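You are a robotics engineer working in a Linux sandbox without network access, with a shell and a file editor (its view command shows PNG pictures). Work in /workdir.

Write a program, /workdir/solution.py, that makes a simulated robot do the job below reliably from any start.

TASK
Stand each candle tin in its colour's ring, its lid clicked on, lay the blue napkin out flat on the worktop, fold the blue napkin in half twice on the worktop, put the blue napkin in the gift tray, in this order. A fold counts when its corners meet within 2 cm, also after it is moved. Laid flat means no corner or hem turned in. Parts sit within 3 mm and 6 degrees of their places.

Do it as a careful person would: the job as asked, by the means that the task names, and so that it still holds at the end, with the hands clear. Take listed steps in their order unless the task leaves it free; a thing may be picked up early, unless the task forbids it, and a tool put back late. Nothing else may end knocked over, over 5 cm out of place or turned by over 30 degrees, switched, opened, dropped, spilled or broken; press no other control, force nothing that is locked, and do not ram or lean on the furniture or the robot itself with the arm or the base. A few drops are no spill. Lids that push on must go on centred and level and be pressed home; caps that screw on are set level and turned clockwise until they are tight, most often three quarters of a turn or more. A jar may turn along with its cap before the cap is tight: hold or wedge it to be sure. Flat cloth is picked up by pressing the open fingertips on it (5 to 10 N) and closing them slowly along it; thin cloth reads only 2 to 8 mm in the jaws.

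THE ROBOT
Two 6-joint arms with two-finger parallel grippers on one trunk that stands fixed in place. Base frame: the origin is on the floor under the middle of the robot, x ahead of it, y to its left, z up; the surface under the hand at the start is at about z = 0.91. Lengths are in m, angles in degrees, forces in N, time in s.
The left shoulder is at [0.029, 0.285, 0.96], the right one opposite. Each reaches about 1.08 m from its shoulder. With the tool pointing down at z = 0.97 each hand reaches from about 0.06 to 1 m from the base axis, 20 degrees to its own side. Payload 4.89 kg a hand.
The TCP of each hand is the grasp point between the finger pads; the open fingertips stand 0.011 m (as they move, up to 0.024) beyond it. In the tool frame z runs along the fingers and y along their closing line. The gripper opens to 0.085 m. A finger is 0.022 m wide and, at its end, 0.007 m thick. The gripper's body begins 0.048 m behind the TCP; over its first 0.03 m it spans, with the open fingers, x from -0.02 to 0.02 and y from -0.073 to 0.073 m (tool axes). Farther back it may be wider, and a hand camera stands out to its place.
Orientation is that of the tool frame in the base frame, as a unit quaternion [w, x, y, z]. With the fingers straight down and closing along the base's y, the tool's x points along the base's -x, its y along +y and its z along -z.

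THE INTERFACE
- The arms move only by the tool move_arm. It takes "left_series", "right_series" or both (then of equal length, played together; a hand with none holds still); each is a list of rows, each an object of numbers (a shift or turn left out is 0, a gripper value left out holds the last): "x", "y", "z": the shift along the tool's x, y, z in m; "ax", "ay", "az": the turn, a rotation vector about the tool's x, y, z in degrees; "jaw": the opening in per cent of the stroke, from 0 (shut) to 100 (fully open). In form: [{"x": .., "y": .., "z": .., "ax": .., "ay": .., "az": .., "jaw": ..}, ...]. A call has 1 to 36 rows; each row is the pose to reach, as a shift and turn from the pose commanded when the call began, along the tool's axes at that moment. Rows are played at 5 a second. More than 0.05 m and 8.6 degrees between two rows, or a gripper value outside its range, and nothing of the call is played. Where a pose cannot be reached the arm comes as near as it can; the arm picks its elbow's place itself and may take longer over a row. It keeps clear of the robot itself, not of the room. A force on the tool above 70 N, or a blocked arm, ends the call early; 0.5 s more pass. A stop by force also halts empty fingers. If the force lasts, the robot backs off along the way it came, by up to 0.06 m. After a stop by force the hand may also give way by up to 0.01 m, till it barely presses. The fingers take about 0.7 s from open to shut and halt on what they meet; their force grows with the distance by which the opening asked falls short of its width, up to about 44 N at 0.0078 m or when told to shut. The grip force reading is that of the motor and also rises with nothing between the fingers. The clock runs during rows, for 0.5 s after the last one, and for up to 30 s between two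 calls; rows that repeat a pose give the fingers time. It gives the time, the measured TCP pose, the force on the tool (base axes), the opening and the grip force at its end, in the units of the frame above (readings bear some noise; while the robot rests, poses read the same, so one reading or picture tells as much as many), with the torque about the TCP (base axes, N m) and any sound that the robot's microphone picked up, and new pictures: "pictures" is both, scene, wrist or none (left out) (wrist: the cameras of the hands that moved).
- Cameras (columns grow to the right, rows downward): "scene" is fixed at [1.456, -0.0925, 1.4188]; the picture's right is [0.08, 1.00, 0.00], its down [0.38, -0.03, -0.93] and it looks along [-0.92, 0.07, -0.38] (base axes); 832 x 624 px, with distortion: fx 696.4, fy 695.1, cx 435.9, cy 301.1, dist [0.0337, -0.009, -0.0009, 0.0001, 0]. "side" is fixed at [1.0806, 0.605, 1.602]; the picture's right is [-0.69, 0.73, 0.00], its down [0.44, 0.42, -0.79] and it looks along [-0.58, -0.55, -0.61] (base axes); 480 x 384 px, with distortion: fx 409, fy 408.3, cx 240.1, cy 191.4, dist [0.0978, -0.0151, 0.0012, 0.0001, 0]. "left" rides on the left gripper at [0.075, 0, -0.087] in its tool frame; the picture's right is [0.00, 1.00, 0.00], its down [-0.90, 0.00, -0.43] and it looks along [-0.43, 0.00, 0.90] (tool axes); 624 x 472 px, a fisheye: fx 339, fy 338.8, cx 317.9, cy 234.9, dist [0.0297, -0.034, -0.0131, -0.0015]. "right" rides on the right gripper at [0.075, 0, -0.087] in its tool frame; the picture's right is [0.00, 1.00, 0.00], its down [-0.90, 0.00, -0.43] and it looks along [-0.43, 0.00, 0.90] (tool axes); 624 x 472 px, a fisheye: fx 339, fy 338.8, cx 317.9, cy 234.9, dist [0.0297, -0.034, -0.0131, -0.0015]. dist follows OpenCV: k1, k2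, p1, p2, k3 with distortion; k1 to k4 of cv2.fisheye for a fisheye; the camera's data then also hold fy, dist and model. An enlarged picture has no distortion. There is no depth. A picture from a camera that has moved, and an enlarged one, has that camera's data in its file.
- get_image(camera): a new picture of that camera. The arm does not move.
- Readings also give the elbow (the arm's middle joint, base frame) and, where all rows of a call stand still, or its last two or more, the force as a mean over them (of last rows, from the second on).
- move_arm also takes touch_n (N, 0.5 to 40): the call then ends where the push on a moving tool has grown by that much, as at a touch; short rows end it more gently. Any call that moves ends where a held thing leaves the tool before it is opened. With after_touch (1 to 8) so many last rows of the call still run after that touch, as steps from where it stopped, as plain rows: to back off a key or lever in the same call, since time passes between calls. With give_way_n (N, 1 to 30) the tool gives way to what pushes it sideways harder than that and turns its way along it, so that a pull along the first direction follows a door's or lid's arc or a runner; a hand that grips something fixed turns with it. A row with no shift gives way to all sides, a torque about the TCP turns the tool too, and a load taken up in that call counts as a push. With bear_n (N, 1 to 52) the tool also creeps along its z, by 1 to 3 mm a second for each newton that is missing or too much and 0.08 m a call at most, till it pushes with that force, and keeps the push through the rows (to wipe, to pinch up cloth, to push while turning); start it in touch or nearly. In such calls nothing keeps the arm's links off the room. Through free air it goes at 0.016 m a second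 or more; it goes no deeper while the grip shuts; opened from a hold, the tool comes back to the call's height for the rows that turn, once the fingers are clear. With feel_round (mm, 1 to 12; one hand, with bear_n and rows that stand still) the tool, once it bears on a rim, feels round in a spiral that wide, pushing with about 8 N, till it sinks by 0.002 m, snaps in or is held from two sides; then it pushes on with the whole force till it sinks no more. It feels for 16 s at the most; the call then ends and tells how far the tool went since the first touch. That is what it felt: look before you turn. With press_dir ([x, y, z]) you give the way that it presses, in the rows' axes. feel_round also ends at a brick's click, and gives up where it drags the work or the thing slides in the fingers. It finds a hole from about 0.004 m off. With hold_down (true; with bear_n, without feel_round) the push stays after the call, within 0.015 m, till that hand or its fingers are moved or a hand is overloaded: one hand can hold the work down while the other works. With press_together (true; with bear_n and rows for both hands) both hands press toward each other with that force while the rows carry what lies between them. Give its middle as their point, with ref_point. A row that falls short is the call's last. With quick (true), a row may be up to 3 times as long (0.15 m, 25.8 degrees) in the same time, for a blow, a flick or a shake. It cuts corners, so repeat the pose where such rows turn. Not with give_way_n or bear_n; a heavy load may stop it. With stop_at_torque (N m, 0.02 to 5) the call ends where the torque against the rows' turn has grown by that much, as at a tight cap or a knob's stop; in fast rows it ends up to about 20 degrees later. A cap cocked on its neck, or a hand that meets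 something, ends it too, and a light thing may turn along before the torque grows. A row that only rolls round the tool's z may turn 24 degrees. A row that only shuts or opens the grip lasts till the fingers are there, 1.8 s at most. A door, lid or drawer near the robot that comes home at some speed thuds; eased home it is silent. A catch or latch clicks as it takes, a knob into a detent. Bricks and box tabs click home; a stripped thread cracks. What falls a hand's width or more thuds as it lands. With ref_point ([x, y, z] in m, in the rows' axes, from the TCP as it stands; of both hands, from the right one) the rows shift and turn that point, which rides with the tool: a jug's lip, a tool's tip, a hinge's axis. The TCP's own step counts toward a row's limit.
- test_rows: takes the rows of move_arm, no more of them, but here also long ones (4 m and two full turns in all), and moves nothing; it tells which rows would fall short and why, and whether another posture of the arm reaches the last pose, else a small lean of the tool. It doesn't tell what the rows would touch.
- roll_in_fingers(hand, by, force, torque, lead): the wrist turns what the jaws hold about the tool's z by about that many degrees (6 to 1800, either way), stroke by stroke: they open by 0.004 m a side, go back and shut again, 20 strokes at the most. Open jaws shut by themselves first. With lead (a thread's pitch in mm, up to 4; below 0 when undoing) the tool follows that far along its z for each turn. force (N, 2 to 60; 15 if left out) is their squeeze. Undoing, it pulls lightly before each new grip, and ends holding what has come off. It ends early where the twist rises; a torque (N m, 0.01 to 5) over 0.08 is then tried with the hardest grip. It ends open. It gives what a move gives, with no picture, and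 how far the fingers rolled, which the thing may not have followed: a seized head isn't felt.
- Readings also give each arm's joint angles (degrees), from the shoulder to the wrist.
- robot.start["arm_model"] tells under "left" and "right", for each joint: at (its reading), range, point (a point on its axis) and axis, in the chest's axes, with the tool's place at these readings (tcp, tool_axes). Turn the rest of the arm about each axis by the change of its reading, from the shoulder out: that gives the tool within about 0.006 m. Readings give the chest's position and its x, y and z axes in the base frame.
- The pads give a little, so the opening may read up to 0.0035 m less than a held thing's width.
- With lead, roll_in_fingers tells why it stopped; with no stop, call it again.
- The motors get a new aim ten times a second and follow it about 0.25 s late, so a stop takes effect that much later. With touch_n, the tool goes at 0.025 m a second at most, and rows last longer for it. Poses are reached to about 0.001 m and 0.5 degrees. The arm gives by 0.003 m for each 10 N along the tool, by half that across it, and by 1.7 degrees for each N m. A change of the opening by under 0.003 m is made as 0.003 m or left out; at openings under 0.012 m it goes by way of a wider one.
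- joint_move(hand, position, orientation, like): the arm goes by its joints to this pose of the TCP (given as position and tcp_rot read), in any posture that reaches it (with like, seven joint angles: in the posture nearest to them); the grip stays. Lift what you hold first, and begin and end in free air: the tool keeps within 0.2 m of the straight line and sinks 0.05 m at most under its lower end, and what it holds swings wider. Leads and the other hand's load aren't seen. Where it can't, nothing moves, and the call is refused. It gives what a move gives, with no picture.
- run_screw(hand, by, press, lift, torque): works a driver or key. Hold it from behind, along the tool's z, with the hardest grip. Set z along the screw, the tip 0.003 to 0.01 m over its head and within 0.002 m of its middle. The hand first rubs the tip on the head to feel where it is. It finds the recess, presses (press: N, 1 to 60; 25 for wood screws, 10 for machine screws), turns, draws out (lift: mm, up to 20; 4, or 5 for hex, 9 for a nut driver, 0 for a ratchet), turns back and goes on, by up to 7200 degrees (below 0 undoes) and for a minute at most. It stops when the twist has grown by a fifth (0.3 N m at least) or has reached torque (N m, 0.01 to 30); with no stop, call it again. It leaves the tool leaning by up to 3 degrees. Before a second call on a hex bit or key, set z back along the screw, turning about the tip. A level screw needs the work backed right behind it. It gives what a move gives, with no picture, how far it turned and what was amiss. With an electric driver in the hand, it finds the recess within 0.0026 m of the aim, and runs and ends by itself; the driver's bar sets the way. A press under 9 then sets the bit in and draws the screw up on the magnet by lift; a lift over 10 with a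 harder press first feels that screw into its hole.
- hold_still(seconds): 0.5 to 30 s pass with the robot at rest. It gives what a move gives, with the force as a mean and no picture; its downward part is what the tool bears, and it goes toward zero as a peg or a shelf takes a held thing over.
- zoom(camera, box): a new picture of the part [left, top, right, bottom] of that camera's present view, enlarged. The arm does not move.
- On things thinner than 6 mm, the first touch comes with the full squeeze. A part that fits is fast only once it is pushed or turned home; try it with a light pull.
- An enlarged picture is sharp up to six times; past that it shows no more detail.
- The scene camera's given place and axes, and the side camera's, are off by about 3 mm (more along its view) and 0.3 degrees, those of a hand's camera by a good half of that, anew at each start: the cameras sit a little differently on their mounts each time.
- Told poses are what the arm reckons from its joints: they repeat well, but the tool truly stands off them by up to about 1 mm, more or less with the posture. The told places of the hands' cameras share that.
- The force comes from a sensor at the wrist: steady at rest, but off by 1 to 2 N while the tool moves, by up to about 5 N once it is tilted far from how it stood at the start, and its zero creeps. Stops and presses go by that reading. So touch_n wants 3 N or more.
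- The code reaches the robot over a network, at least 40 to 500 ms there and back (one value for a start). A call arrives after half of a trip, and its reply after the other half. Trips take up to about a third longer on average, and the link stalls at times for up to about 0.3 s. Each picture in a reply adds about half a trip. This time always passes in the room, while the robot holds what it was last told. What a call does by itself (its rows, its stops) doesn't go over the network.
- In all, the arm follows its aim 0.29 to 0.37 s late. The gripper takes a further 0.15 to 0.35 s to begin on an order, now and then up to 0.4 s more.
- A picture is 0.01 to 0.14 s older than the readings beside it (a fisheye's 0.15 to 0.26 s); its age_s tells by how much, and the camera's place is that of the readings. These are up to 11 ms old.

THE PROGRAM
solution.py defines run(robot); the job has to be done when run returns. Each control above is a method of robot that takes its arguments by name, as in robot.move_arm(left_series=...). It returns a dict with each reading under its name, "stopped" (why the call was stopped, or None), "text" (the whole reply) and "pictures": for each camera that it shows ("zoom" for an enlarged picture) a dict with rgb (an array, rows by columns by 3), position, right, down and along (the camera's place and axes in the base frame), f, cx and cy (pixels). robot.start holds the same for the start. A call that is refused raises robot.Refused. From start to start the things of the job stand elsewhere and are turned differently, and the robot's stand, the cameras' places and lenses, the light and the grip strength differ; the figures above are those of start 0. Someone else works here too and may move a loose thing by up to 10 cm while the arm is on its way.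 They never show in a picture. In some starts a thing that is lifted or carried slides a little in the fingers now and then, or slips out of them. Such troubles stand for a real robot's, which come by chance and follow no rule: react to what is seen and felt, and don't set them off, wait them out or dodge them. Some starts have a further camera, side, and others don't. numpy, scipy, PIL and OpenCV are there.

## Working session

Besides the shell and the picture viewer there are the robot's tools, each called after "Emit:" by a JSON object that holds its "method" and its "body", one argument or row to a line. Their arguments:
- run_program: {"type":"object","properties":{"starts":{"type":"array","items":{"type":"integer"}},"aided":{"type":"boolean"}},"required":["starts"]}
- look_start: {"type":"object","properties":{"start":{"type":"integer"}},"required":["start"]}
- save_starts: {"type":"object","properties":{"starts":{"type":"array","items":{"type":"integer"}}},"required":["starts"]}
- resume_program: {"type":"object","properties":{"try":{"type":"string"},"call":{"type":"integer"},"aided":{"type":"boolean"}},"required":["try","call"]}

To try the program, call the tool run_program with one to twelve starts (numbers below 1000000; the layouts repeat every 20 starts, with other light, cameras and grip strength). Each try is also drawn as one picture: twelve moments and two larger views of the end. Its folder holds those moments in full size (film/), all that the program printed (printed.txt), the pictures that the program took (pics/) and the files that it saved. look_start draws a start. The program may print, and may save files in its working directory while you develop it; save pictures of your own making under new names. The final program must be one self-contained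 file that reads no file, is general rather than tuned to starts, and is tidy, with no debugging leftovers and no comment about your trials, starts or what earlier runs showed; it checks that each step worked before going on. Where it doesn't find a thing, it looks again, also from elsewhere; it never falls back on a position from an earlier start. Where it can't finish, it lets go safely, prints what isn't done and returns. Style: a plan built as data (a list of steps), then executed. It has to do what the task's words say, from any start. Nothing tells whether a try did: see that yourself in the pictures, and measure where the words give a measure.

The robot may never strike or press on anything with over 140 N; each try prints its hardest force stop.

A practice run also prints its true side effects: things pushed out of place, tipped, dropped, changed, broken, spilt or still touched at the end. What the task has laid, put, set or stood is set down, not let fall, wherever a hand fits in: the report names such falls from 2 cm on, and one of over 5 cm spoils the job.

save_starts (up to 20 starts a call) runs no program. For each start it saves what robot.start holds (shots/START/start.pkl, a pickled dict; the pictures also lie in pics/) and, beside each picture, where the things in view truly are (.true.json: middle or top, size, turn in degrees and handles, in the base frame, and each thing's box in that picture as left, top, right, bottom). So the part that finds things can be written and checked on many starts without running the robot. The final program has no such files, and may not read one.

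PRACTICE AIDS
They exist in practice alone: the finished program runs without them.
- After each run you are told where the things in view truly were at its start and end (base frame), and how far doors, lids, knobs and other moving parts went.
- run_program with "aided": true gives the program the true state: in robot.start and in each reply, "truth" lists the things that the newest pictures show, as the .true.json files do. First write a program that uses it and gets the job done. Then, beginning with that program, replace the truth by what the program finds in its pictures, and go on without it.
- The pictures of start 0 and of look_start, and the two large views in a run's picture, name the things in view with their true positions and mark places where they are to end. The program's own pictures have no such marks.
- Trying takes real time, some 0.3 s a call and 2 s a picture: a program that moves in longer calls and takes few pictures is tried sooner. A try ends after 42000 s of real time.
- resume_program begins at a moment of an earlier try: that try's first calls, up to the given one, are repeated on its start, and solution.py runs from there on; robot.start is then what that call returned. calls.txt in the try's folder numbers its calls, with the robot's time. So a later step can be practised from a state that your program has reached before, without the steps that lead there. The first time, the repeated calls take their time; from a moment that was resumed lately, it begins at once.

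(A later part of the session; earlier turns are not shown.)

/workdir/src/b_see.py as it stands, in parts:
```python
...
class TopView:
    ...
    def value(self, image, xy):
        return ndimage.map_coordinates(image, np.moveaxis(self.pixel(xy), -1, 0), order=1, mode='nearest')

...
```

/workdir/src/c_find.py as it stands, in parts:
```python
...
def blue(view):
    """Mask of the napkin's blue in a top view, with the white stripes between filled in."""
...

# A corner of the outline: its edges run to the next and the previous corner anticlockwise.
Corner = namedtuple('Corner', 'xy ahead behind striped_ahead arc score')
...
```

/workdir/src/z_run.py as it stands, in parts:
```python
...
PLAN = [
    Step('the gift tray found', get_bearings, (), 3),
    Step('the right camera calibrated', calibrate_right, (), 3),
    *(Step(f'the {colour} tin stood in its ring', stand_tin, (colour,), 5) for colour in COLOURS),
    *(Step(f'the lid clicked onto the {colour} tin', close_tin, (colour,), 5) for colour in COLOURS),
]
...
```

```bash
cd /workdir && cat dev/xlib.py && cat dev/e6.py && cat dev/t_corner.py truth.py pk.py
```

```text
import time, pickle
import numpy as np, cv2
from scipy.spatial.transform import Rotation as Rot
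HANDS=('left','right')
DOWN=Rot.from_quat([0,1,0,0])
def down(yaw=0.0,pitch=0.0,roll=0.0):
    return Rot.from_euler('z',yaw,degrees=True)*Rot.from_euler('y',pitch,degrees=True)*Rot.from_euler('x',roll,degrees=True)*DOWN
class Rig:
    def __init__(s,robot):
        s.robot=robot; s.last=dict(robot.start); s.cmd={h:(s.pos(h),s.rot(h)) for h in HANDS}
    def note(s,r,aims=None,hands=HANDS):
        s.last.update(r)
        for h in hands:
            F=np.array(r[h+'_contact_force']); R=s.rot(h); f=R.inv().apply(F)
            est=s.pos(h)-R.apply(f*[0.00015,0.00015,0.0003])
            if aims and not r['stopped'] and np.linalg.norm(aims[h][0]-est)<0.004: s.cmd[h]=aims[h][:2]
            else:
                if aims and not r['stopped']: print('   short',h,np.round(aims[h][0]-est,4))
                s.cmd[h]=(est,R)
        return r
    def pos(s,h): return np.array(s.last[h+'_position'],float)
    def rot(s,h):
        w,x,y,z=s.last[h+'_tcp_rot']; return Rot.from_quat([x,y,z,w])
    def row(s,h,p,R,jaw=None):
        p0,R0=s.cmd[h]; d=R0.inv().apply(p-p0); a=(R0.inv()*R).as_rotvec(degrees=True)
        r=dict(x=d[0],y=d[1],z=d[2],ax=a[0],ay=a[1],az=a[2])
        if jaw is not None: r['jaw']=jaw
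        return {k:float(v) for k,v in r.items()}
    def play(s,paths,**kw):
        n=max(len(p) for p in paths.values()); r=None
        for i in range(0,n,36):
            a={h+'_series':[s.row(h,*p[min(j,len(p)-1)]) for j in range(i,min(n,i+36))] for h,p in paths.items()}
            r=s.note(s.robot.move_arm(**a,**kw),None if 'bear_n' in kw else {h:p[min(min(n,i+36),len(p))-1] for h,p in paths.items()},list(paths))
            if r['stopped']: break
        return r
    def go(s,step=0.04,jaw=None,hold=0,**kw):
        goals={h:kw.pop(h) for h in HANDS if h in kw}
        goals={h:(g if isinstance(g,list) else [g]) for h,g in goals.items()}
        cur={h:s.cmd[h] for h in goals}; paths={h:[] for h in goals}
        for k in range(max(len(g) for g in goals.values())):
            nxt={}
            for h,g in goals.items():
                p,R=g[min(k,len(g)-1)]; nxt[h]=(np.array(p,float),cur[h][1] if R is None else R)
            n=max(max(int(np.ceil(np.linalg.norm(nxt[h][0]-cur[h][0])/step)),int(np.ceil(np.degrees((cur[h][1].inv()*nxt[h][1]).magnitude())/8)),1) for h in goals)
            for h in goals:
                (p0,R0),(p1,R1)=cur[h],nxt[h]; v=(R0.inv()*R1).as_rotvec()
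                paths[h]+=[(p0+(p1-p0)*j/n,R0*Rot.from_rotvec(v*j/n),jaw) for j in range(1,n+1)]
            cur=nxt
        for h in goals: paths[h]+=[paths[h][-1]]*hold
        return s.play(paths,**kw)
    def pic(s,h):
        return s.robot.get_image(camera=h)['pictures'][h]
    def zoom(s,h,box):
        return s.robot.zoom(camera=h,box=[int(b) for b in box])['pictures']['zoom']
    def show(s,tag,h=None):
        for k in ([h] if h else HANDS):
            print(tag,k[0],s.last['t'],s.last[k+'_position'],'F',s.last[k+'_contact_force'],'w',s.last[k+'_width'],s.last[k+'_finger_force'],(s.last['stopped'] or '')[17:70])
def dump(name,o): pickle.dump(o,open(name+'.pkl','wb'))
def find(r,name): return [t for t in r['truth'] if t['name']==name]
TZ=0.91
def tip(w):
    s=-0.087+w/2/0.057
    return 0.011+0.057*(np.sqrt(1-s*s)-0.755)
def pct(w): return float(np.clip(w/0.085*100,0,100))
def unit(v): v=np.array(v,float); return v/np.linalg.norm(v)
def nap(r): return find(r,'blue napkin')[0]
def yaw_for(d,near=0):
    a=np.degrees(np.arctan2(d[1],d[0]))-90
    return (a-near+90)%180-90+near
def snap(g,cam='scene',at=None,half=130):
    r=g.robot.get_image(camera=cam)
    n=[t for t in r.get('truth',[]) if t['name']=='blue napkin']
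    if n: print('   nap',n[0]['own_corners'],n[0]['lies_open'],n[0]['top_z'])
    return r
def pinch(g,h,xy,yaw,w=0.04,F=7,n=8,pitch=0):
    R=down(yaw,pitch)
    g.go(**{h:([xy[0],xy[1],TZ+tip(w)+0.012],R)},jaw=pct(w),hold=1)
    g.go(**{h:([xy[0],xy[1],TZ+tip(w)-0.004],R)},step=0.005,touch_n=3); g.show('touch',h)
    rows=[dict(jaw=pct(w))]*3+[dict(jaw=pct(w*(1-k/n))) for k in range(1,n+1)]+[dict(jaw=0.0)]*3
    r=g.note(g.robot.move_arm(**{h+'_series':rows},bear_n=F,pictures='wrist')); g.show('pinched',h)
    return r
def project(pic, P):
    P=np.asarray(P,float); d=P-pic['position']
    x=d@pic['right']; y=d@pic['down']; z=d@pic['along']
    fy=pic.get('fy',pic['f']); k=pic.get('dist')
    if pic.get('model')=='fisheye':
        r=np.hypot(x,y); th=np.arctan2(r,z); t2=th*th
        td=th*(1+t2*(k[0]+t2*(k[1]+t2*(k[2]+t2*k[3]))))
        td=np.where(th>1.25,10,td)
        s=td/np.maximum(r,1e-9); a,b=x*s,y*s
    else:
        z=np.maximum(z,1e-6)
        a,b=x/z,y/z
        if k is not None:
            r2=np.minimum(a*a+b*b,2.0); g=1+r2*(k[0]+r2*(k[1]+r2*k[4]))
            a,b=a*g+2*k[2]*a*b+k[3]*(r2+2*a*a), b*g+k[2]*(r2+2*b*b)+2*k[3]*a*b
    return np.stack([pic['f']*a+pic['cx'],fy*b+pic['cy']],-1)
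def ortho(pic,x0,x1,y0,y1,z,res):
    xs=np.arange(x1,x0,-res); ys=np.arange(y1,y0,-res)
    X,Y=np.meshgrid(xs,ys,indexing='ij')
    uv=project(pic,np.stack([X,Y,np.full_like(X,z)],-1)).astype(np.float32)
    return cv2.remap(pic['rgb'],uv[...,0],uv[...,1],cv2.INTER_CUBIC)
def blue_mask(im):
    f=cv2.GaussianBlur(im.astype(np.float32),(0,0),1.0); r,g,b=f[...,0],f[...,1],f[...,2]
    m=((b-r)/(b+r+10)>0.06)&(b>0.95*g)&(g>r)
    m=cv2.morphologyEx(m.astype(np.uint8),cv2.MORPH_OPEN,np.ones((3,3),np.uint8))
    m=cv2.morphologyEx(m,cv2.MORPH_CLOSE,cv2.getStructuringElement(cv2.MORPH_ELLIPSE,(15,15)))
    return m
def outline(pic,c,half=0.22,name=None,marks=()):
    x1,y1=c[0]+half,c[1]+half
    im=ortho(pic,c[0]-half,x1,c[1]-half,y1,TZ+0.002,0.001)
    cs,_=cv2.findContours(blue_mask(im),cv2.RETR_EXTERNAL,cv2.CHAIN_APPROX_NONE)
    k=max(cs,key=cv2.contourArea)[:,0,:]
    P=np.stack([x1-k[:,1]*0.001,y1-k[:,0]*0.001],1)
    if np.sum(P[:,0]*np.roll(P[:,1],-1)-P[:,1]*np.roll(P[:,0],-1))<0: P=P[::-1]
    if name:
        v=np.ascontiguousarray(im[:,:,::-1])
        for m in marks: cv2.circle(v,(int((y1-m[1])*1000),int((x1-m[0])*1000)),2,(0,0,255),-1)
        cv2.imwrite(name+'.jpg',v)
    return P
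def corner_at(P,q,hem_ccw):
    i0=np.argmin(np.linalg.norm(P-q,axis=1)); n=len(P); best=None
    for i in range(i0-12,i0+13):
        a=unit(P[(i+22)%n]-P[i%n]); b=unit(P[(i-22)%n]-P[i%n])
        if best is None or a@b>best[0]: best=(a@b,P[i%n],a,b)
    _,p,a,b=best; bis=unit(a+b)
    rot=lambda v,t:np.array([v[0]*np.cos(t)-v[1]*np.sin(t),v[0]*np.sin(t)+v[1]*np.cos(t)])
    a,b=rot(bis,-np.pi/4),rot(bis,np.pi/4)
    return (p,a,b) if hem_ccw else (p,b,a)
def overhead(g,c,name,z=1.24,h='left',n=[0]):
    o='right' if h=='left' else 'left'; s=1 if h=='left' else -1
    r=g.go(**{h:([min(c[0]-0.01,0.68),c[1],z],down()),o:([0.55,c[1]-s*0.38,1.15],down())},jaw=100.,pictures='wrist')
    N=nap(r); n[0]+=1; print(name,N['own_corners'],N['lies_open'],N['top_z'],'t',r['t'])
    dump('top%02d_%s'%(n[0],name),r)
    return outline(r['pictures'][h],c,name='top%02d_%s'%(n[0],name),marks=N['own_corners']),N
def pinch2(g,pts,w=0.04,F=7,n=4):
    g.go(**{h:([*p,TZ+tip(w)+0.06],R) for h,(p,R) in pts.items()},jaw=pct(w))
    g.go(**{h:([*p,TZ+tip(w)+0.002],R) for h,(p,R) in pts.items()},step=0.02)
    rows=[dict(jaw=pct(w))]*3+[dict(jaw=pct(w*(1-k/n))) for k in range(1,n+1)]+[dict(jaw=0.0)]*2
    r=g.note(g.robot.move_arm(**{h+'_series':rows for h in pts},bear_n=F,pictures='wrist'),None,list(pts))
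    for h in pts: g.show('pinched',h)
    return r

KEYS={0:(.613,.075),1:(.651,.013),2:(.568,-.054),3:(.674,.08),4:(.761,.003),5:(.721,-.024),6:(.716,-.011),7:(.624,.022),8:(.727,.007),9:(.621,-.003),10:(.56,.049),11:(.518,-.104),12:(.707,-.093),13:(.601,-.052),14:(.594,-.102),15:(.684,-.038),16:(.621,.135),17:(.576,.012),18:(.61,.111),19:(.697,-.095)}
def which(r):
    c=np.array(nap(r)['centre'][:2]); return min(KEYS,key=lambda k:np.linalg.norm(c-KEYS[k]))
def tray(r): return np.array([t for t in find(r,'gift tray') if 'top' in t][0]['top'][:2])+[0,0.076]
def wrist(g,name):
    for h in HANDS: cv2.imwrite('w_%s_%s.jpg'%(name,h),(255*(g.pic(h)['rgb'][110:400,150:490,::-1]/255.)**0.6).astype(np.uint8))
def side(g,name,at,half=0.2):
    p=g.robot.start['pictures']['scene']; uv=project(p,at); r=half*p['f']/np.linalg.norm(np.array(at)-p['position'])
    H,W=p['rgb'].shape[:2]; u=np.clip(uv[0],r,W-r); v=np.clip(uv[1],r,H-r)
    cv2.imwrite('s_%s.jpg'%name,g.zoom('scene',[u-r,v-r,u+r,v+r])['rgb'][:,:,::-1])
SIDE={'left':1,'right':-1}
def stretch(h,p,R):
    s=SIDE[h]; z=R.apply([0,0,1.]); W=np.array(p)-0.242*z-[0.06,0.42*s,0.96]
    a=np.arctan2(W[1],W[0])+s*np.arcsin(0.134/np.hypot(W[0],W[1]))
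    e=np.array([np.cos(a),np.sin(a),0]); n=np.array([-e[1],e[0],0])
    k=unit(np.cross(z,n)); V=W-0.1*k
    return np.hypot(V@e,V[2])
def Ry(a): return Rot.from_euler('y',a,degrees=True)
def Rx(a): return Rot.from_euler('x',a,degrees=True)
def at_tip(q,R,w,dz):
    return np.array([q[0],q[1],TZ+dz+0.011*abs(R.apply([1,0,0])[2])])-R.apply([0,0,tip(w)])
def pinch3(g,pts,w=0.03,F=7,n=3):
    g.go(**{h:(at_tip(q,R,w,0.04),R) for h,(q,R) in pts.items()},jaw=pct(w))
    g.go(**{h:(at_tip(q,R,w,0.004),R) for h,(q,R) in pts.items()},step=0.02)
    rows=[dict(jaw=pct(w))]*3+[dict(jaw=pct(w*(1-k/n))) for k in range(1,n+1)]+[dict(jaw=0.0)]*2
    dirs={h:R.inv().apply([0,0,-1.]) for h,(q,R) in pts.items()}
    groups=[list(pts)] if np.linalg.norm(dirs[list(pts)[0]]-dirs[list(pts)[-1]])<0.1 else [[h] for h in pts]
    for G in groups:
        g.note(g.robot.move_arm(**{h+'_series':rows for h in G},bear_n=F,press_dir=[float(x) for x in dirs[G[0]]]),None,G)
    a=[(g.last[h+'_width'],g.last[h+'_finger_force']) for h in pts]
    g.go(**{h:(g.pos(h)+[0,0,0.001],None) for h in pts},jaw=0.0,hold=3)
    print('pinch',g.last['t'],a,'->',[(g.last[h+'_width'],g.last[h+'_finger_force']) for h in pts])
def seq(g,L,**kw):
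    r=g.go(**{h:[k[h] for k in L] for h in L[0]},**kw)
    if r['stopped']: print('  STOP',r['stopped'][:90])
def fold(g,pts,goal,rise,endz,comb=0.03):
    L=[]
    for t in np.linspace(0,1,11)[1:]:
        s=(1-np.cos(np.pi*t))/2; z=rise*np.sin(np.pi*t)+endz*t
        L.append({h:(at_tip(q+(goal[h]-q)*s,R,0,z),R) for h,(q,R) in pts.items()})
    seq(g,L,step=0.03); print('held',[(g.last[h+'_width'],g.last[h+'_finger_force']) for h in pts])
    g.go(**{h:g.cmd[h] for h in pts},jaw=pct(0.025),hold=2)
    d={h:np.array([*unit(goal[h]-q),0]) for h,(q,R) in pts.items()}
    g.go(**{h:[(g.pos(h)+d[h]*comb+[0,0,.008],None),(g.pos(h)+d[h]*comb+[0,0,.07],None)] for h in pts},step=0.02)
def pinch4(g,pts,w=0.03,F=7,two=False):
    g.go(**{h:(at_tip(q,R,w,0.04),R) for h,(q,R) in pts.items()},jaw=pct(w))
    g.go(**{h:(at_tip(q,R,w,0.003),R) for h,(q,R) in pts.items()},step=0.02)
    H=list(pts); d=[float(x) for x in pts[H[0]][1].inv().apply([0,0,-1.])]
    def bear(ws,F): g.note(g.robot.move_arm(**{h+'_series':[dict(jaw=pct(x)) for x in ws] for h in H},bear_n=F,press_dir=d),None,H)
    if two:
        bear([w]*3+[(w+.008)/2,.008],F); a=[(g.last[h+'_width'],g.last[h+'_finger_force']) for h in pts]
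        g.go(**{h:(g.pos(h)-[0,0,0.0002],None) for h in pts},hold=1)
        g.go(**{h:g.cmd[h] for h in pts},jaw=0.0,hold=3)
    else:
        bear([w]*3+[w/2,0,0,0],F); a=''
    print('pinch',g.last['t'],a,'->',[(g.last[h+'_width'],g.last[h+'_finger_force']) for h in pts])
def lower_tip(x,y,z,sig,h,w):
    s=np.radians(sig); d=np.array([np.cos(s),0,-np.sin(s)]); n=np.array([np.sin(s),0,np.cos(s)])
    return np.array([x,y,z])+n*w/2-d*tip(w), Ry(sig-90)*down(-90*SIDE[h])
def held(g,tag): print(tag,[(g.last[h+'_width'],g.last[h+'_finger_force'],g.last[h+'_contact_force']) for h in HANDS])
# flatten kind(a,b,ang), two-stage, fold1 w, overhang, slope
KIND=dict(Sout=(.013,.010,90),Sin=(.013,.020,90),Hin=(.022,.012,0),Hout=(.010,.012,0))
VAR={9:('Sout',1,.03,.025,45),11:('Hout',1,.03,.025,45),16:('Sin',1,.04,.03,30),0:('Hin',1,.03,.02,45),2:('Sin',0,.04,.025,30),13:('Hout',0,.025,.03,45)}
def run(robot):
    g=Rig(robot); t0=time.time(); V=VAR[which(robot.start)]; print(V)
    kind,two,w1,over,sig=V; a,b,ang=KIND[kind]
    c=np.array(nap(robot.start)['centre'])[:2]; T=tray(robot.start); front=T[0]-0.125
    P,N=overhead(g,c,'start',z=1.15); C=np.array(N['own_corners'])[:,:2]
    pts={}
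    for h,k in (('left',3),('right',2)):
        p,u,v=corner_at(P,C[k],h=='left'); p=p-u*0.006*(h=='left'); pts[h]=(p+u*a+v*b,down(yaw_for(u)-SIDE[h]*ang))
    pinch4(g,pts,two=two)
    g.go(**{h:([*pts[h][0],1.0],None) for h in HANDS},step=0.03)
    y0=T[1]-0.37; xn=front+0.045; hw=np.linalg.norm(pts['left'][0]-pts['right'][0])/2
    def both(x,z,hw,p=0): return {h:([x,y0+s*hw,z],Ry(p)*down(-s*ang)) for h,s in SIDE.items()}
    g.go(**both(xn+.15,1.22,hw,-20),step=0.04)
    if min(g.last[h+'_width'] for h in HANDS)<0.0005: print('lost'); return
    g.go(**both(xn+.15,1.22,0.145,-20),step=0.004,touch_n=3)
    hw=(g.pos('left')[1]-g.pos('right')[1])/2-0.002; print('hw',hw)
    xf=min(xn+0.33,0.90)
    seq(g,[both(xf,1.21,hw,-40)],step=0.035,hold=1)
    seq(g,[both(xf-0.04,1.15,hw,-35),both(xn+0.12,0.98,hw,-5),both(xn+.04,0.942,hw,0),both(xn,0.938,hw,0)],step=0.03)
    out={h:np.array([-1.,0,0]) if ang else np.array([0,s,0.]) for h,s in SIDE.items()}
    paths={h:[(*g.cmd[h],0.)]*2+[(g.cmd[h][0]+out[h]*0.008*k,g.cmd[h][1],pct(0.016*k)) for k in (1,2)] for h in HANDS}
    g.play(paths,bear_n=4); wrist(g,'0open')
    g.go(**{h:(g.pos(h)+[0,0,.06],None) for h in HANDS})
    P,N=overhead(g,[xn+.11,y0],'flat',z=1.22)
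    if N['lies_open']<0.85: return
    def box():
        B=cv2.boxPoints(cv2.minAreaRect((P*1000).astype(np.float32)))/1000; c=B.mean(0)
        return [B[np.argmax((B-c)@d)].astype(float) for d in ([1,1],[1,-1],[-1,-1],[-1,1])]
    C=np.array(N['own_corners'])[:,:2]; K=[corner_at(P,C[0],False)[0]+[0,.006],corner_at(P,C[1],True)[0]]
    B=box(); v=unit(B[3]-B[0]); u=unit(B[1]-B[0]); pts={}
    for h,k,s in (('left',0,1),('right',1,-1)):
        m=K[k]+v*0.141; near=P[np.abs((P-m)@v)<0.008]; e=near[np.argmin(np.linalg.norm(near-m,axis=1))]
        m=m+u*((e-m)@u)+u*s*(0.013-0.006*(h=='left')); pts[h]=(m,down(yaw_for(u)-s*90))
    pinch4(g,pts,w=w1,two=two); wrist(g,'1pinch')
    hw=np.linalg.norm(pts['left'][0]-pts['right'][0])/2; ang=90
    top=TZ+0.024+0.155; xe=front+0.1425-w1/2+0.002-over
    seq(g,[{h:([*pts[h][0],1.0],None) for h in HANDS},both(pts['left'][0][0]-.03,top,hw),both(front-0.03,top,hw),both(front-0.03,top-0.055,hw)],step=0.03,hold=2); side(g,'1hang',[front,y0,0.98])
    seq(g,[both(front+0.03,TZ+0.024+0.05,hw),both(xe-0.03,TZ+0.024+0.012,hw),both(xe,TZ+0.024+0.005,hw)],step=0.02); held(g,'laid')
    g.go(**{h:(g.cmd[h][0]+[0.008,0,0],None) for h in HANDS},jaw=pct(0.02),hold=2)
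    g.go(**{h:(g.pos(h)+[0,0,.06],None) for h in HANDS},step=0.02)
    P,N=overhead(g,[front+.05,y0],'fold1',z=1.17)
    if N['lies_open']>0.6: return
    B=box(); print('box',np.round(B,3).tolist(),'front',front); ym=np.mean([q[1] for q in B])+0.003
    far='left' if y0>=0 else 'right'; near='right' if far=='left' else 'left'
    xc=P[np.abs(P[:,1]-ym)<0.01][:,0].max(); yn=ym-0.0145
    g.go(**{near:lower_tip(front-0.07,yn,TZ+0.08,sig,near,0.06),far:([xc+0.02,ym+SIDE[far]*0.1,1.1],down())},jaw=pct(0.06))
    g.go(**{near:[lower_tip(front-0.06,yn,TZ-0.035,sig,near,0.06)]},step=0.03); wrist(g,'2before')
    g.go(**{near:[lower_tip(front-0.005,yn,TZ-0.035,sig,near,0.06),lower_tip(front-0.005,yn,TZ+0.002,sig,near,0.06)]},step=0.012); wrist(g,'3under'); held(g,'under')
    g.play({near:[(*lower_tip(front-0.005,yn,TZ+0.004,sig,near,w),pct(w)) for w in (0.045,0.03,0.015,0,0,0)]}); wrist(g,'4shut'); held(g,'shut')
    q=np.array([xc-0.013,ym]); pinch4(g,{far:(q,down())},w=0.03,two=two); wrist(g,'5pinch')
    def pair(dx,y,z,s=45): return {near:lower_tip(front-0.005+dx,y-0.0145,TZ+z+0.008,s,near,0),far:(at_tip([q[0]+dx,y],down(),0,z),down())}
    seq(g,[pair(0,ym,0.05,sig),pair(0.03,ym-0.02,0.155),pair(0.08,y0-0.11,0.155)],step=0.025,hold=2); held(g,'hang'); side(g,'2hang',[front+.1,y0-.1,0.98])
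    seq(g,[pair(0.08,y0-0.07,0.115),pair(0.08,y0+0.04,0.025),pair(0.08,y0+0.09,0.006)],step=0.02); held(g,'laid'); wrist(g,'6laid')
    p,R=g.cmd[near]; g.go(**{near:(p+R.apply([0,0,0])+[0.005,0,0.005],R)},jaw=pct(0.014),hold=2)
    p,R=g.cmd[near]; g.go(**{near:[(p+[-0.04,0,0.006],R),(p+[-0.08,0,0.08],R)]},step=0.015)
    g.go(**{far:(g.cmd[far][0]+[0,0.008,0],None)},jaw=pct(0.02),hold=2)
    g.go(**{far:(g.pos(far)+[0,0,.06],None)},step=0.02)
    g.go(**{h:([0.55,y0+s*0.2,1.12],down()) for h,s in SIDE.items()})
    P,N=overhead(g,[front+.12,y0+0.02],'fold2',z=1.15)
    print('real',time.time()-t0)
import sys,glob,pickle,time
exec(''.join(open(f'/workdir/src/{n}.py').read() for n in ('a_head','b_see','c_find')))
sys.path.insert(0,'/workdir'); import truth as TR
def arr(p): return dict(p,**{k:np.array(p[k]) for k in ('position','right','down','along')})
data={}
for s in range(20):
    N=[t for t in TR.things(s) if t['name']=='blue napkin'][0]; c=np.array(N['centre']); best=None
    for h in ('left','right'):
        p=arr(TR.start(s)['pictures'][h]); uv=project(p,c+[[.1,0,0],[-.11,0,0],[0,.12,0],[0,-.12,0]]); m=min(uv[:,1].min(),300-uv[:,1].max(),uv[:,0].min(),624-uv[:,0].max())
        if best is None or m>best[0]: best=(m,p)
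    data[s]=(best[1],N)
for f in sorted(glob.glob('runs/009_*')):
    s=int(f.split('start')[1])%20
    for q in sorted(glob.glob(f+'/q00[4-7].pkl')):
        p=pickle.load(open(q,'rb'))
        if p.get('model')=='fisheye' and p['hand']=='left' and p['position'][1]<.25: p['rgb']=cv2.imdecode(p['png'],1); data[s]=(p,data[s][1]); break
for f in sorted(glob.glob('runs/00[57]_*/top*_start.pkl')):
    r=pickle.load(open(f,'rb')); s=int(f.split('start')[1].split('/')[0]); data[s]=(r['pictures']['left'],data[s][1])
ims=[]
for s,(pic,N) in sorted(data.items()):
    v=TopView(pic,N['centre'][:2],0.145,TABLE+.002); P=outline(v,blue(v)); im=np.ascontiguousarray(v.rgb[::-1,::-1,::-1].astype(np.uint8))
    px=lambda p: tuple(int(a) for a in (290-v.pixel(p))[::-1])
    for k in N['own_corners']: cv2.circle(im,px(k[:2]),3,(0,255,0),-1)
    if P is not None:
        for c in find_corners(v,P)[:4]:
            for d in (c.ahead,c.behind): cv2.line(im,px(c.xy),px(c.xy+d*.02),(0,0,255),1)
            cv2.putText(im,'%.2f%s'%(c.score,'ab'[int(not c.striped_ahead)]),px(c.xy+[-.012,.02]),0,.45,(0,0,200),1)
    cv2.putText(im,str(s),(3,14),0,.5,(0,0,255),1); ims.append(im)
cv2.imwrite('v/t.jpg',np.vstack([np.hstack(ims[r:r+5]) for r in range(0,len(ims),5)]))
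import json,glob,pickle,numpy as np
def things(i):
    out={}
    for f in sorted(glob.glob(f'/workdir/shots/{i}/pics/*.true.json')):
        for t in json.load(open(f))['things']:
            t.pop('box',None)
            out[(t['name'],tuple(t.get('centre',t.get('top'))))]=t
    return list(out.values())
def start(i): return pickle.load(open(f'/workdir/shots/{i}/start.pkl','rb'))
import sys,glob,pickle,cv2,numpy as np,re,os
# pk.py 'glob' key(pic|zoom) cols width
fs=sorted(sum([glob.glob('/workdir/runs/'+g) for g in sys.argv[1].split(',')],[])); key=sys.argv[2]; cols=int(sys.argv[3]); W=int(sys.argv[4]); ims=[]
for f in fs:
    o=pickle.load(open(f,'rb'))
    if key not in o: continue
    im=np.ascontiguousarray(o[key]['rgb'][:,:,::-1]); im=cv2.resize(im,(W,W*im.shape[0]//im.shape[1]),interpolation=cv2.INTER_AREA)
    cv2.putText(im,f.split('_start')[1][:-4],(3,14),0,.45,(0,255,0),1); ims.append(im)
while len(ims)%cols: ims.append(ims[0]*0)
cv2.imwrite('/workdir/v/t.jpg',np.vstack([np.hstack(ims[r:r+cols]) for r in range(0,len(ims),cols)])); print(len(ims))
```

```bash
cd /workdir && python dev/t_corner.py >/dev/null; nproc; free -g; ls runs; ls shots/0 shots/0/pics
```

```text
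2
               total        used        free      shared  buff/cache   available
Mem:               3           0           3           0           0           3
Swap:              0           0           0
002_start0
003_start2
004_start11
004_start13
004_start2
004_start9
005_start0
005_start11
005_start13
005_start16
005_start17
005_start2
005_start3
005_start9
006_start0
006_start11
006_start13
006_start16
006_start2
006_start9
007_start0
007_start11
007_start13
007_start16
007_start2
007_start9
008_start0
008_start12
008_start18
008_start4
009_start104
009_start107
009_start111
009_start112
009_start118
009_start119
shots/0:
pics
start.pkl

shots/0/pics:
000_left.json
000_left.png
000_left.true.json
000_right.json
000_right.png
000_right.true.json
000_scene.json
000_scene.png
000_scene.true.json
000_side.json
000_side.png
000_side.true.json
```

View /workdir/v/t.jpg

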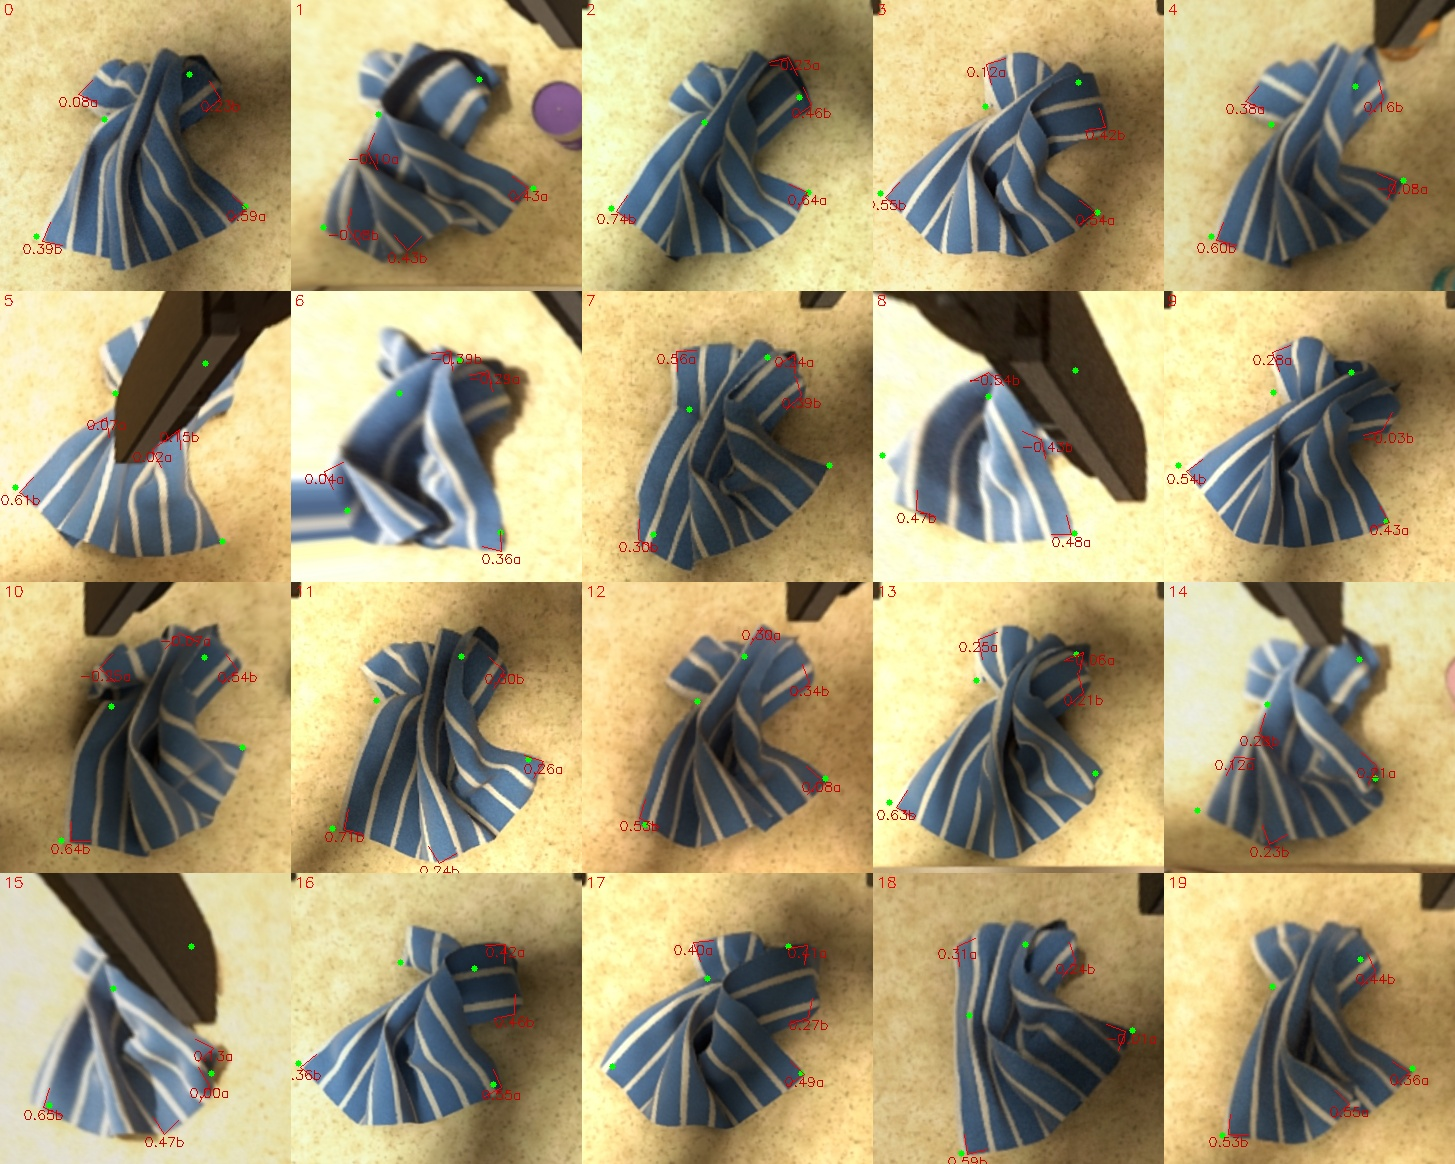

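```bash
cd /workdir && ls runs/007_start16 runs/007_start16/pics | head -60; cat runs/007_start16/printed.txt | cut -c1-260; cat rows.py
```

```text
runs/007_start16:
calls.txt
film
film.png
pics
printed.txt
s_1hang.jpg
s_2hang.jpg
solution.py
top01_start.jpg
top01_start.pkl
top02_flat.jpg
top02_flat.pkl
top03_fold1.jpg
top03_fold1.pkl
top04_fold2.jpg
top04_fold2.pkl
w_0open_left.jpg
w_0open_right.jpg
w_1pinch_left.jpg
w_1pinch_right.jpg
w_2before_left.jpg
w_2before_right.jpg
w_3under_left.jpg
w_3under_right.jpg
w_4shut_left.jpg
w_4shut_right.jpg
w_5pinch_left.jpg
w_5pinch_right.jpg
w_6laid_left.jpg
w_6laid_right.jpg

runs/007_start16/pics:
000_left.json
000_left.png
000_right.json
000_right.png
000_scene.json
000_scene.png
000_side.json
000_side.png
001_left.json
001_left.png
001_right.json
001_right.png
018_left.json
018_left.png
019_right.json
019_right.png
021_left.json
021_left.png
021_right.json
021_right.png
029_left.json
029_left.png
030_right.json
030_right.png
033_zoom.json
033_zoom.png
038_left.json
('Sin', 1, 0.04, 0.03, 30)
start [[0.676, 0.171, 0.911], [0.67, 0.097, 0.911], [0.554, 0.078, 0.91], [0.576, 0.273, 0.911]] 0.3 0.972 t 2.7
pinch 15.9 [(0.0064, 0.8), (0.0081, 0.1)] -> [(0.0017, 29.4), (0.002, 20.1)]
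hw 0.11945
flat [[0.785, 0.26, 0.911], [0.764, -0.023, 0.915], [0.485, 0.0, 0.911], [0.519, 0.25, 0.913]] 0.89 0.927 t 36.1
pinch 46.7 [(0.0059, 1.1), (0.0076, 1.1)] -> [(0.002, 32.2), (0.002, 22.6)]
laid [(0.002, 31.5, [-0.4, 0.2, 1.4]), (0.002, 22.3, [-0.6, -0.1, 0.8])]
fold1 [[0.447, 0.269, 0.901], [0.444, -0.022, 0.899], [0.447, -0.024, 0.901], [0.442, 0.255, 0.916]] 0.5 0.919 t 59.3
box [[0.586, 0.255], [0.586, -0.03], [0.441, -0.03], [0.441, 0.255]] front 0.48
   short right [ 0.0032 -0.0007  0.0091]
under [(0.0599, 0.1, [0.2, 0.1, -0.1]), (0.0664, 18.8, [-26.2, -4.4, -21.1])]
   short right [ 0.0016 -0.0004  0.0044]
shut [(0.0599, 0.1, [0.2, -0.4, -0.3]), (0.0056, 31.2, [-43.4, -5.6, -23.1])]
pinch 78.8 [(0.0067, 0.8)] -> [(0.0017, 26.5)]
   short right [ 0.0042  0.004  -0.0133]
hang [(0.0017, 25.9, [0.0, 0.3, -0.2]), (0.002, 31.2, [-0.1, -1.9, -0.3])]
laid [(0.0017, 26.8, [-0.1, -0.8, 0.8]), (0.002, 31.4, [-0.5, -2.0, -0.3])]
fold2 [[0.54, 0.108, 0.911], [0.512, 0.104, 0.911], [0.518, 0.101, 0.911], [0.528, 0.119, 0.911]] 0.25 0.941 t 99.7
real 606.2865045070648
import cv2,numpy as np,glob,sys
# rows.py RUN starts(comma) size pattern...
run=sys.argv[1]; S=int(sys.argv[3]); rows=[]
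for s in sys.argv[2].split(','):
    d=f'/workdir/runs/{run}_start{s}/'; r=[]
    for p in sys.argv[4:]:
        crop=0
        if p.endswith(':c'): p=p[:-2]; crop=1
        f=sorted(glob.glob(d+p))
        im=cv2.imread(f[-1]) if f else np.zeros((S,S,3),np.uint8)
        if crop: n=im.shape[0]//8; im=im[n:-n,n:-n]
        r.append(cv2.resize(im,(S,S),interpolation=cv2.INTER_AREA))
    r=np.hstack(r); cv2.putText(r,s,(5,25),0,1,(0,0,255),2); rows.append(r)
cv2.imwrite('/workdir/v/t.jpg',np.vstack(rows))
```

```bash
cd /workdir && python - <<'E'
import cv2,numpy as np
d='runs/007_start16/'
fs=['top02_flat','w_1pinch_left','s_1hang','top03_fold1','w_2before_right','w_3under_right','w_4shut_right','w_5pinch_left','s_2hang','w_6laid_right','w_6laid_left','top04_fold2']
ims=[cv2.resize(cv2.imread(d+f+'.jpg'),(360,330)) for f in fs]
cv2.imwrite('v/t.jpg',np.vstack([np.hstack(ims[i:i+4]) for i in (0,4,8)]))
E
```

```text
(no output)
```

View /workdir/v/t.jpg

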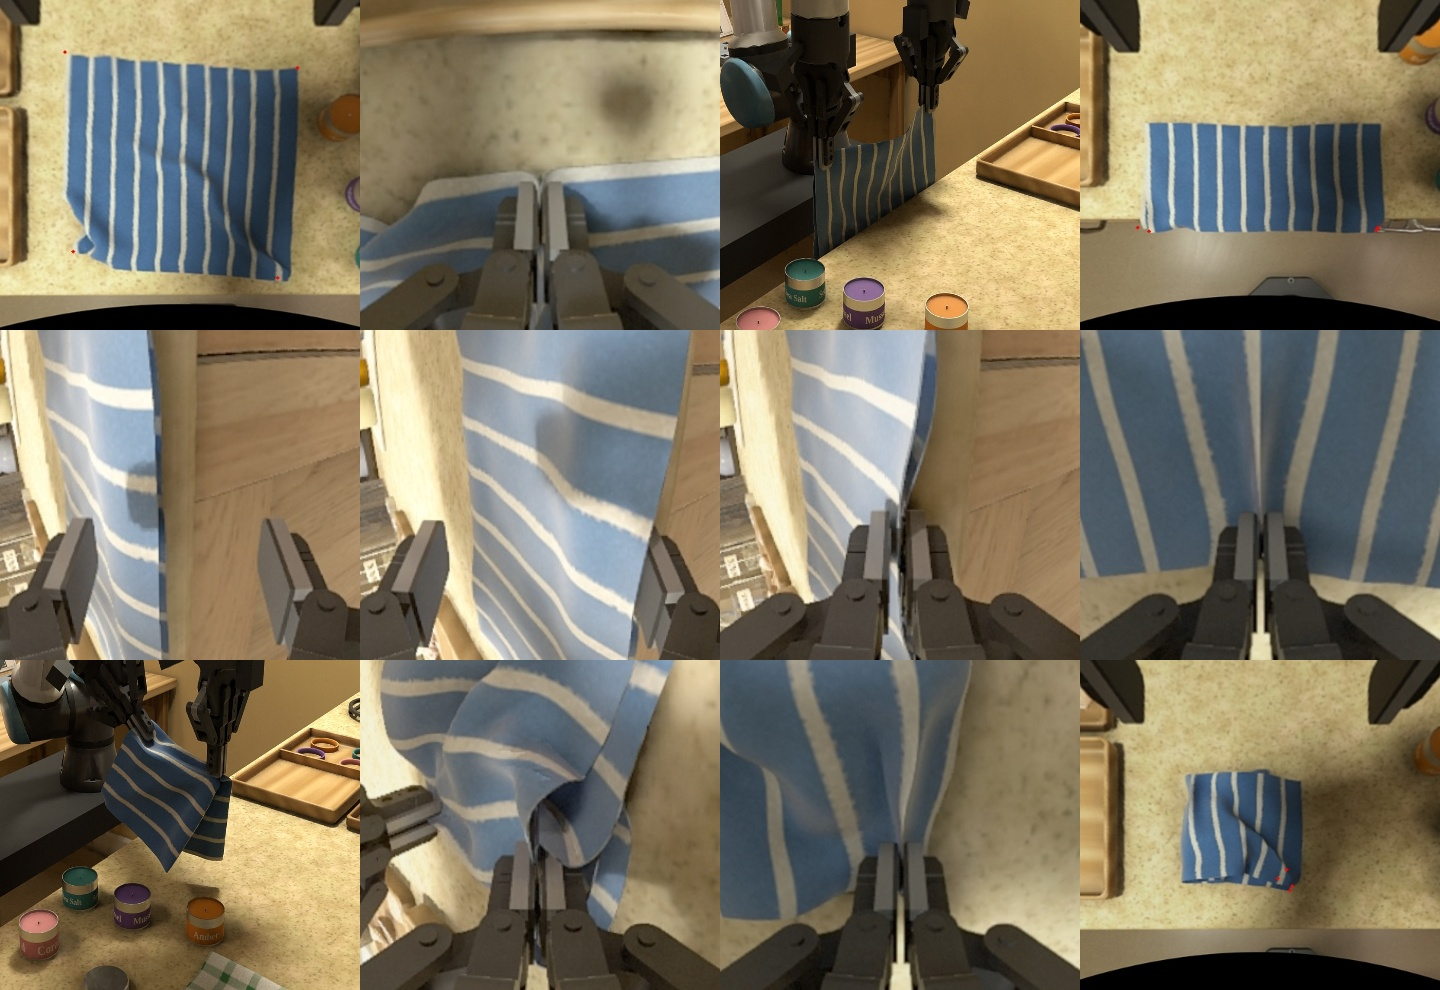

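```bash
cd /workdir
python - <<'E'
s=open('src/c_find.py').read()
i=s.index('# A corner of the outline')
s=s[:i]+'''def stripe_field(view, mask):
    """For each pixel the way that the stripes run nearby, as a complex number with twice their angle."""
    tone = cv2.GaussianBlur(np.log((view.rgb[..., 0] + 10) / (view.rgb[..., 2] + 10)), (0, 0), 0.001 / view.step)
    gx, gy = np.gradient(tone)
    inside = cv2.distanceTransform(mask, cv2.DIST_L2, 3) * view.step > 0.004
    across = (gx + 1j * gy) ** 2 * inside
    sigma = 0.008 / view.step
    return -ndimage.gaussian_filter(across, sigma) / (ndimage.gaussian_filter(np.abs(across), sigma) + 1e-12)


# A corner of the napkin, with the ways along its hem and into the cloth.
Corner = namedtuple('Corner', 'xy along inward')


def find_hem(view, mask, points):
    """The two ends of the longest stretch of the outline that the stripes run into, in anticlockwise order."""
    arc = np.append(0, np.cumsum(np.linalg.norm(np.diff(points, axis=0), axis=1)))
    steps = np.arange(0, arc[-1], 0.002)
    line = np.interp(steps, arc, points @ [1, 1j])
    n, field = len(line), stripe_field(view, mask)

    def chord(back, on):
        way = np.roll(line, -on) - np.roll(line, back)
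        return way / np.abs(way)

    def plane(z):
        return np.stack([z.real, z.imag], -1)

    inward = 1j * chord(3, 3)
    stripes = view.value(field, plane(line + 0.008 * inward))
    crossing = np.append(0, np.cumsum(np.tile((stripes * inward.conj() ** 2).real, 3))) * 0.002
    bend = np.minimum(np.angle(chord(0, 10) / chord(10, 0)), 1.7)
    first, length = np.mgrid[n:2 * n, 35:min(155, n // 2)]
    last = first + length
    beside = crossing[first] - crossing[first - 15] + crossing[last + 15] - crossing[last]
    score = crossing[last] - crossing[first] - beside + 0.025 * (bend[first % n] + bend[last % n])
    corners = []
    for i, way in ((first.flat[score.argmax()] % n, 1), (last.flat[score.argmax()] % n, -1)):
        ahead, behind = chord(0, 12)[i], -chord(12, 0)[i]
        middle = ahead * np.exp(0.5j * (np.angle(behind / ahead) % (2 * np.pi)))
        near = line[np.arange(i - 6, i + 7) % n]
        tip = near[np.argmin((near / middle).real)]
        corners.append(Corner(*map(plane, (tip, middle * 1j ** (-way / 2), middle * 1j ** (way / 2)))))
    return corners
'''
open('src/c_find.py','w').write(s)
t=open('dev/t_corner.py').read()
i=t.index("        for c in find_corners"); j=t.index("    cv2.putText(im,str(s)")
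t=t[:i]+'''        for c in find_hem(v,blue(v),P):
            cv2.line(im,px(c.xy),px(c.xy+c.along*.025),(0,0,255),2); cv2.line(im,px(c.xy),px(c.xy+c.inward*.025),(0,255,255),2)
'''+t[j:]
open('dev/t_corner.py','w').write(t)
E
time python dev/t_corner.py
```

```text
real	0m4.351s
user	0m2.600s
sys	0m0.549s
```

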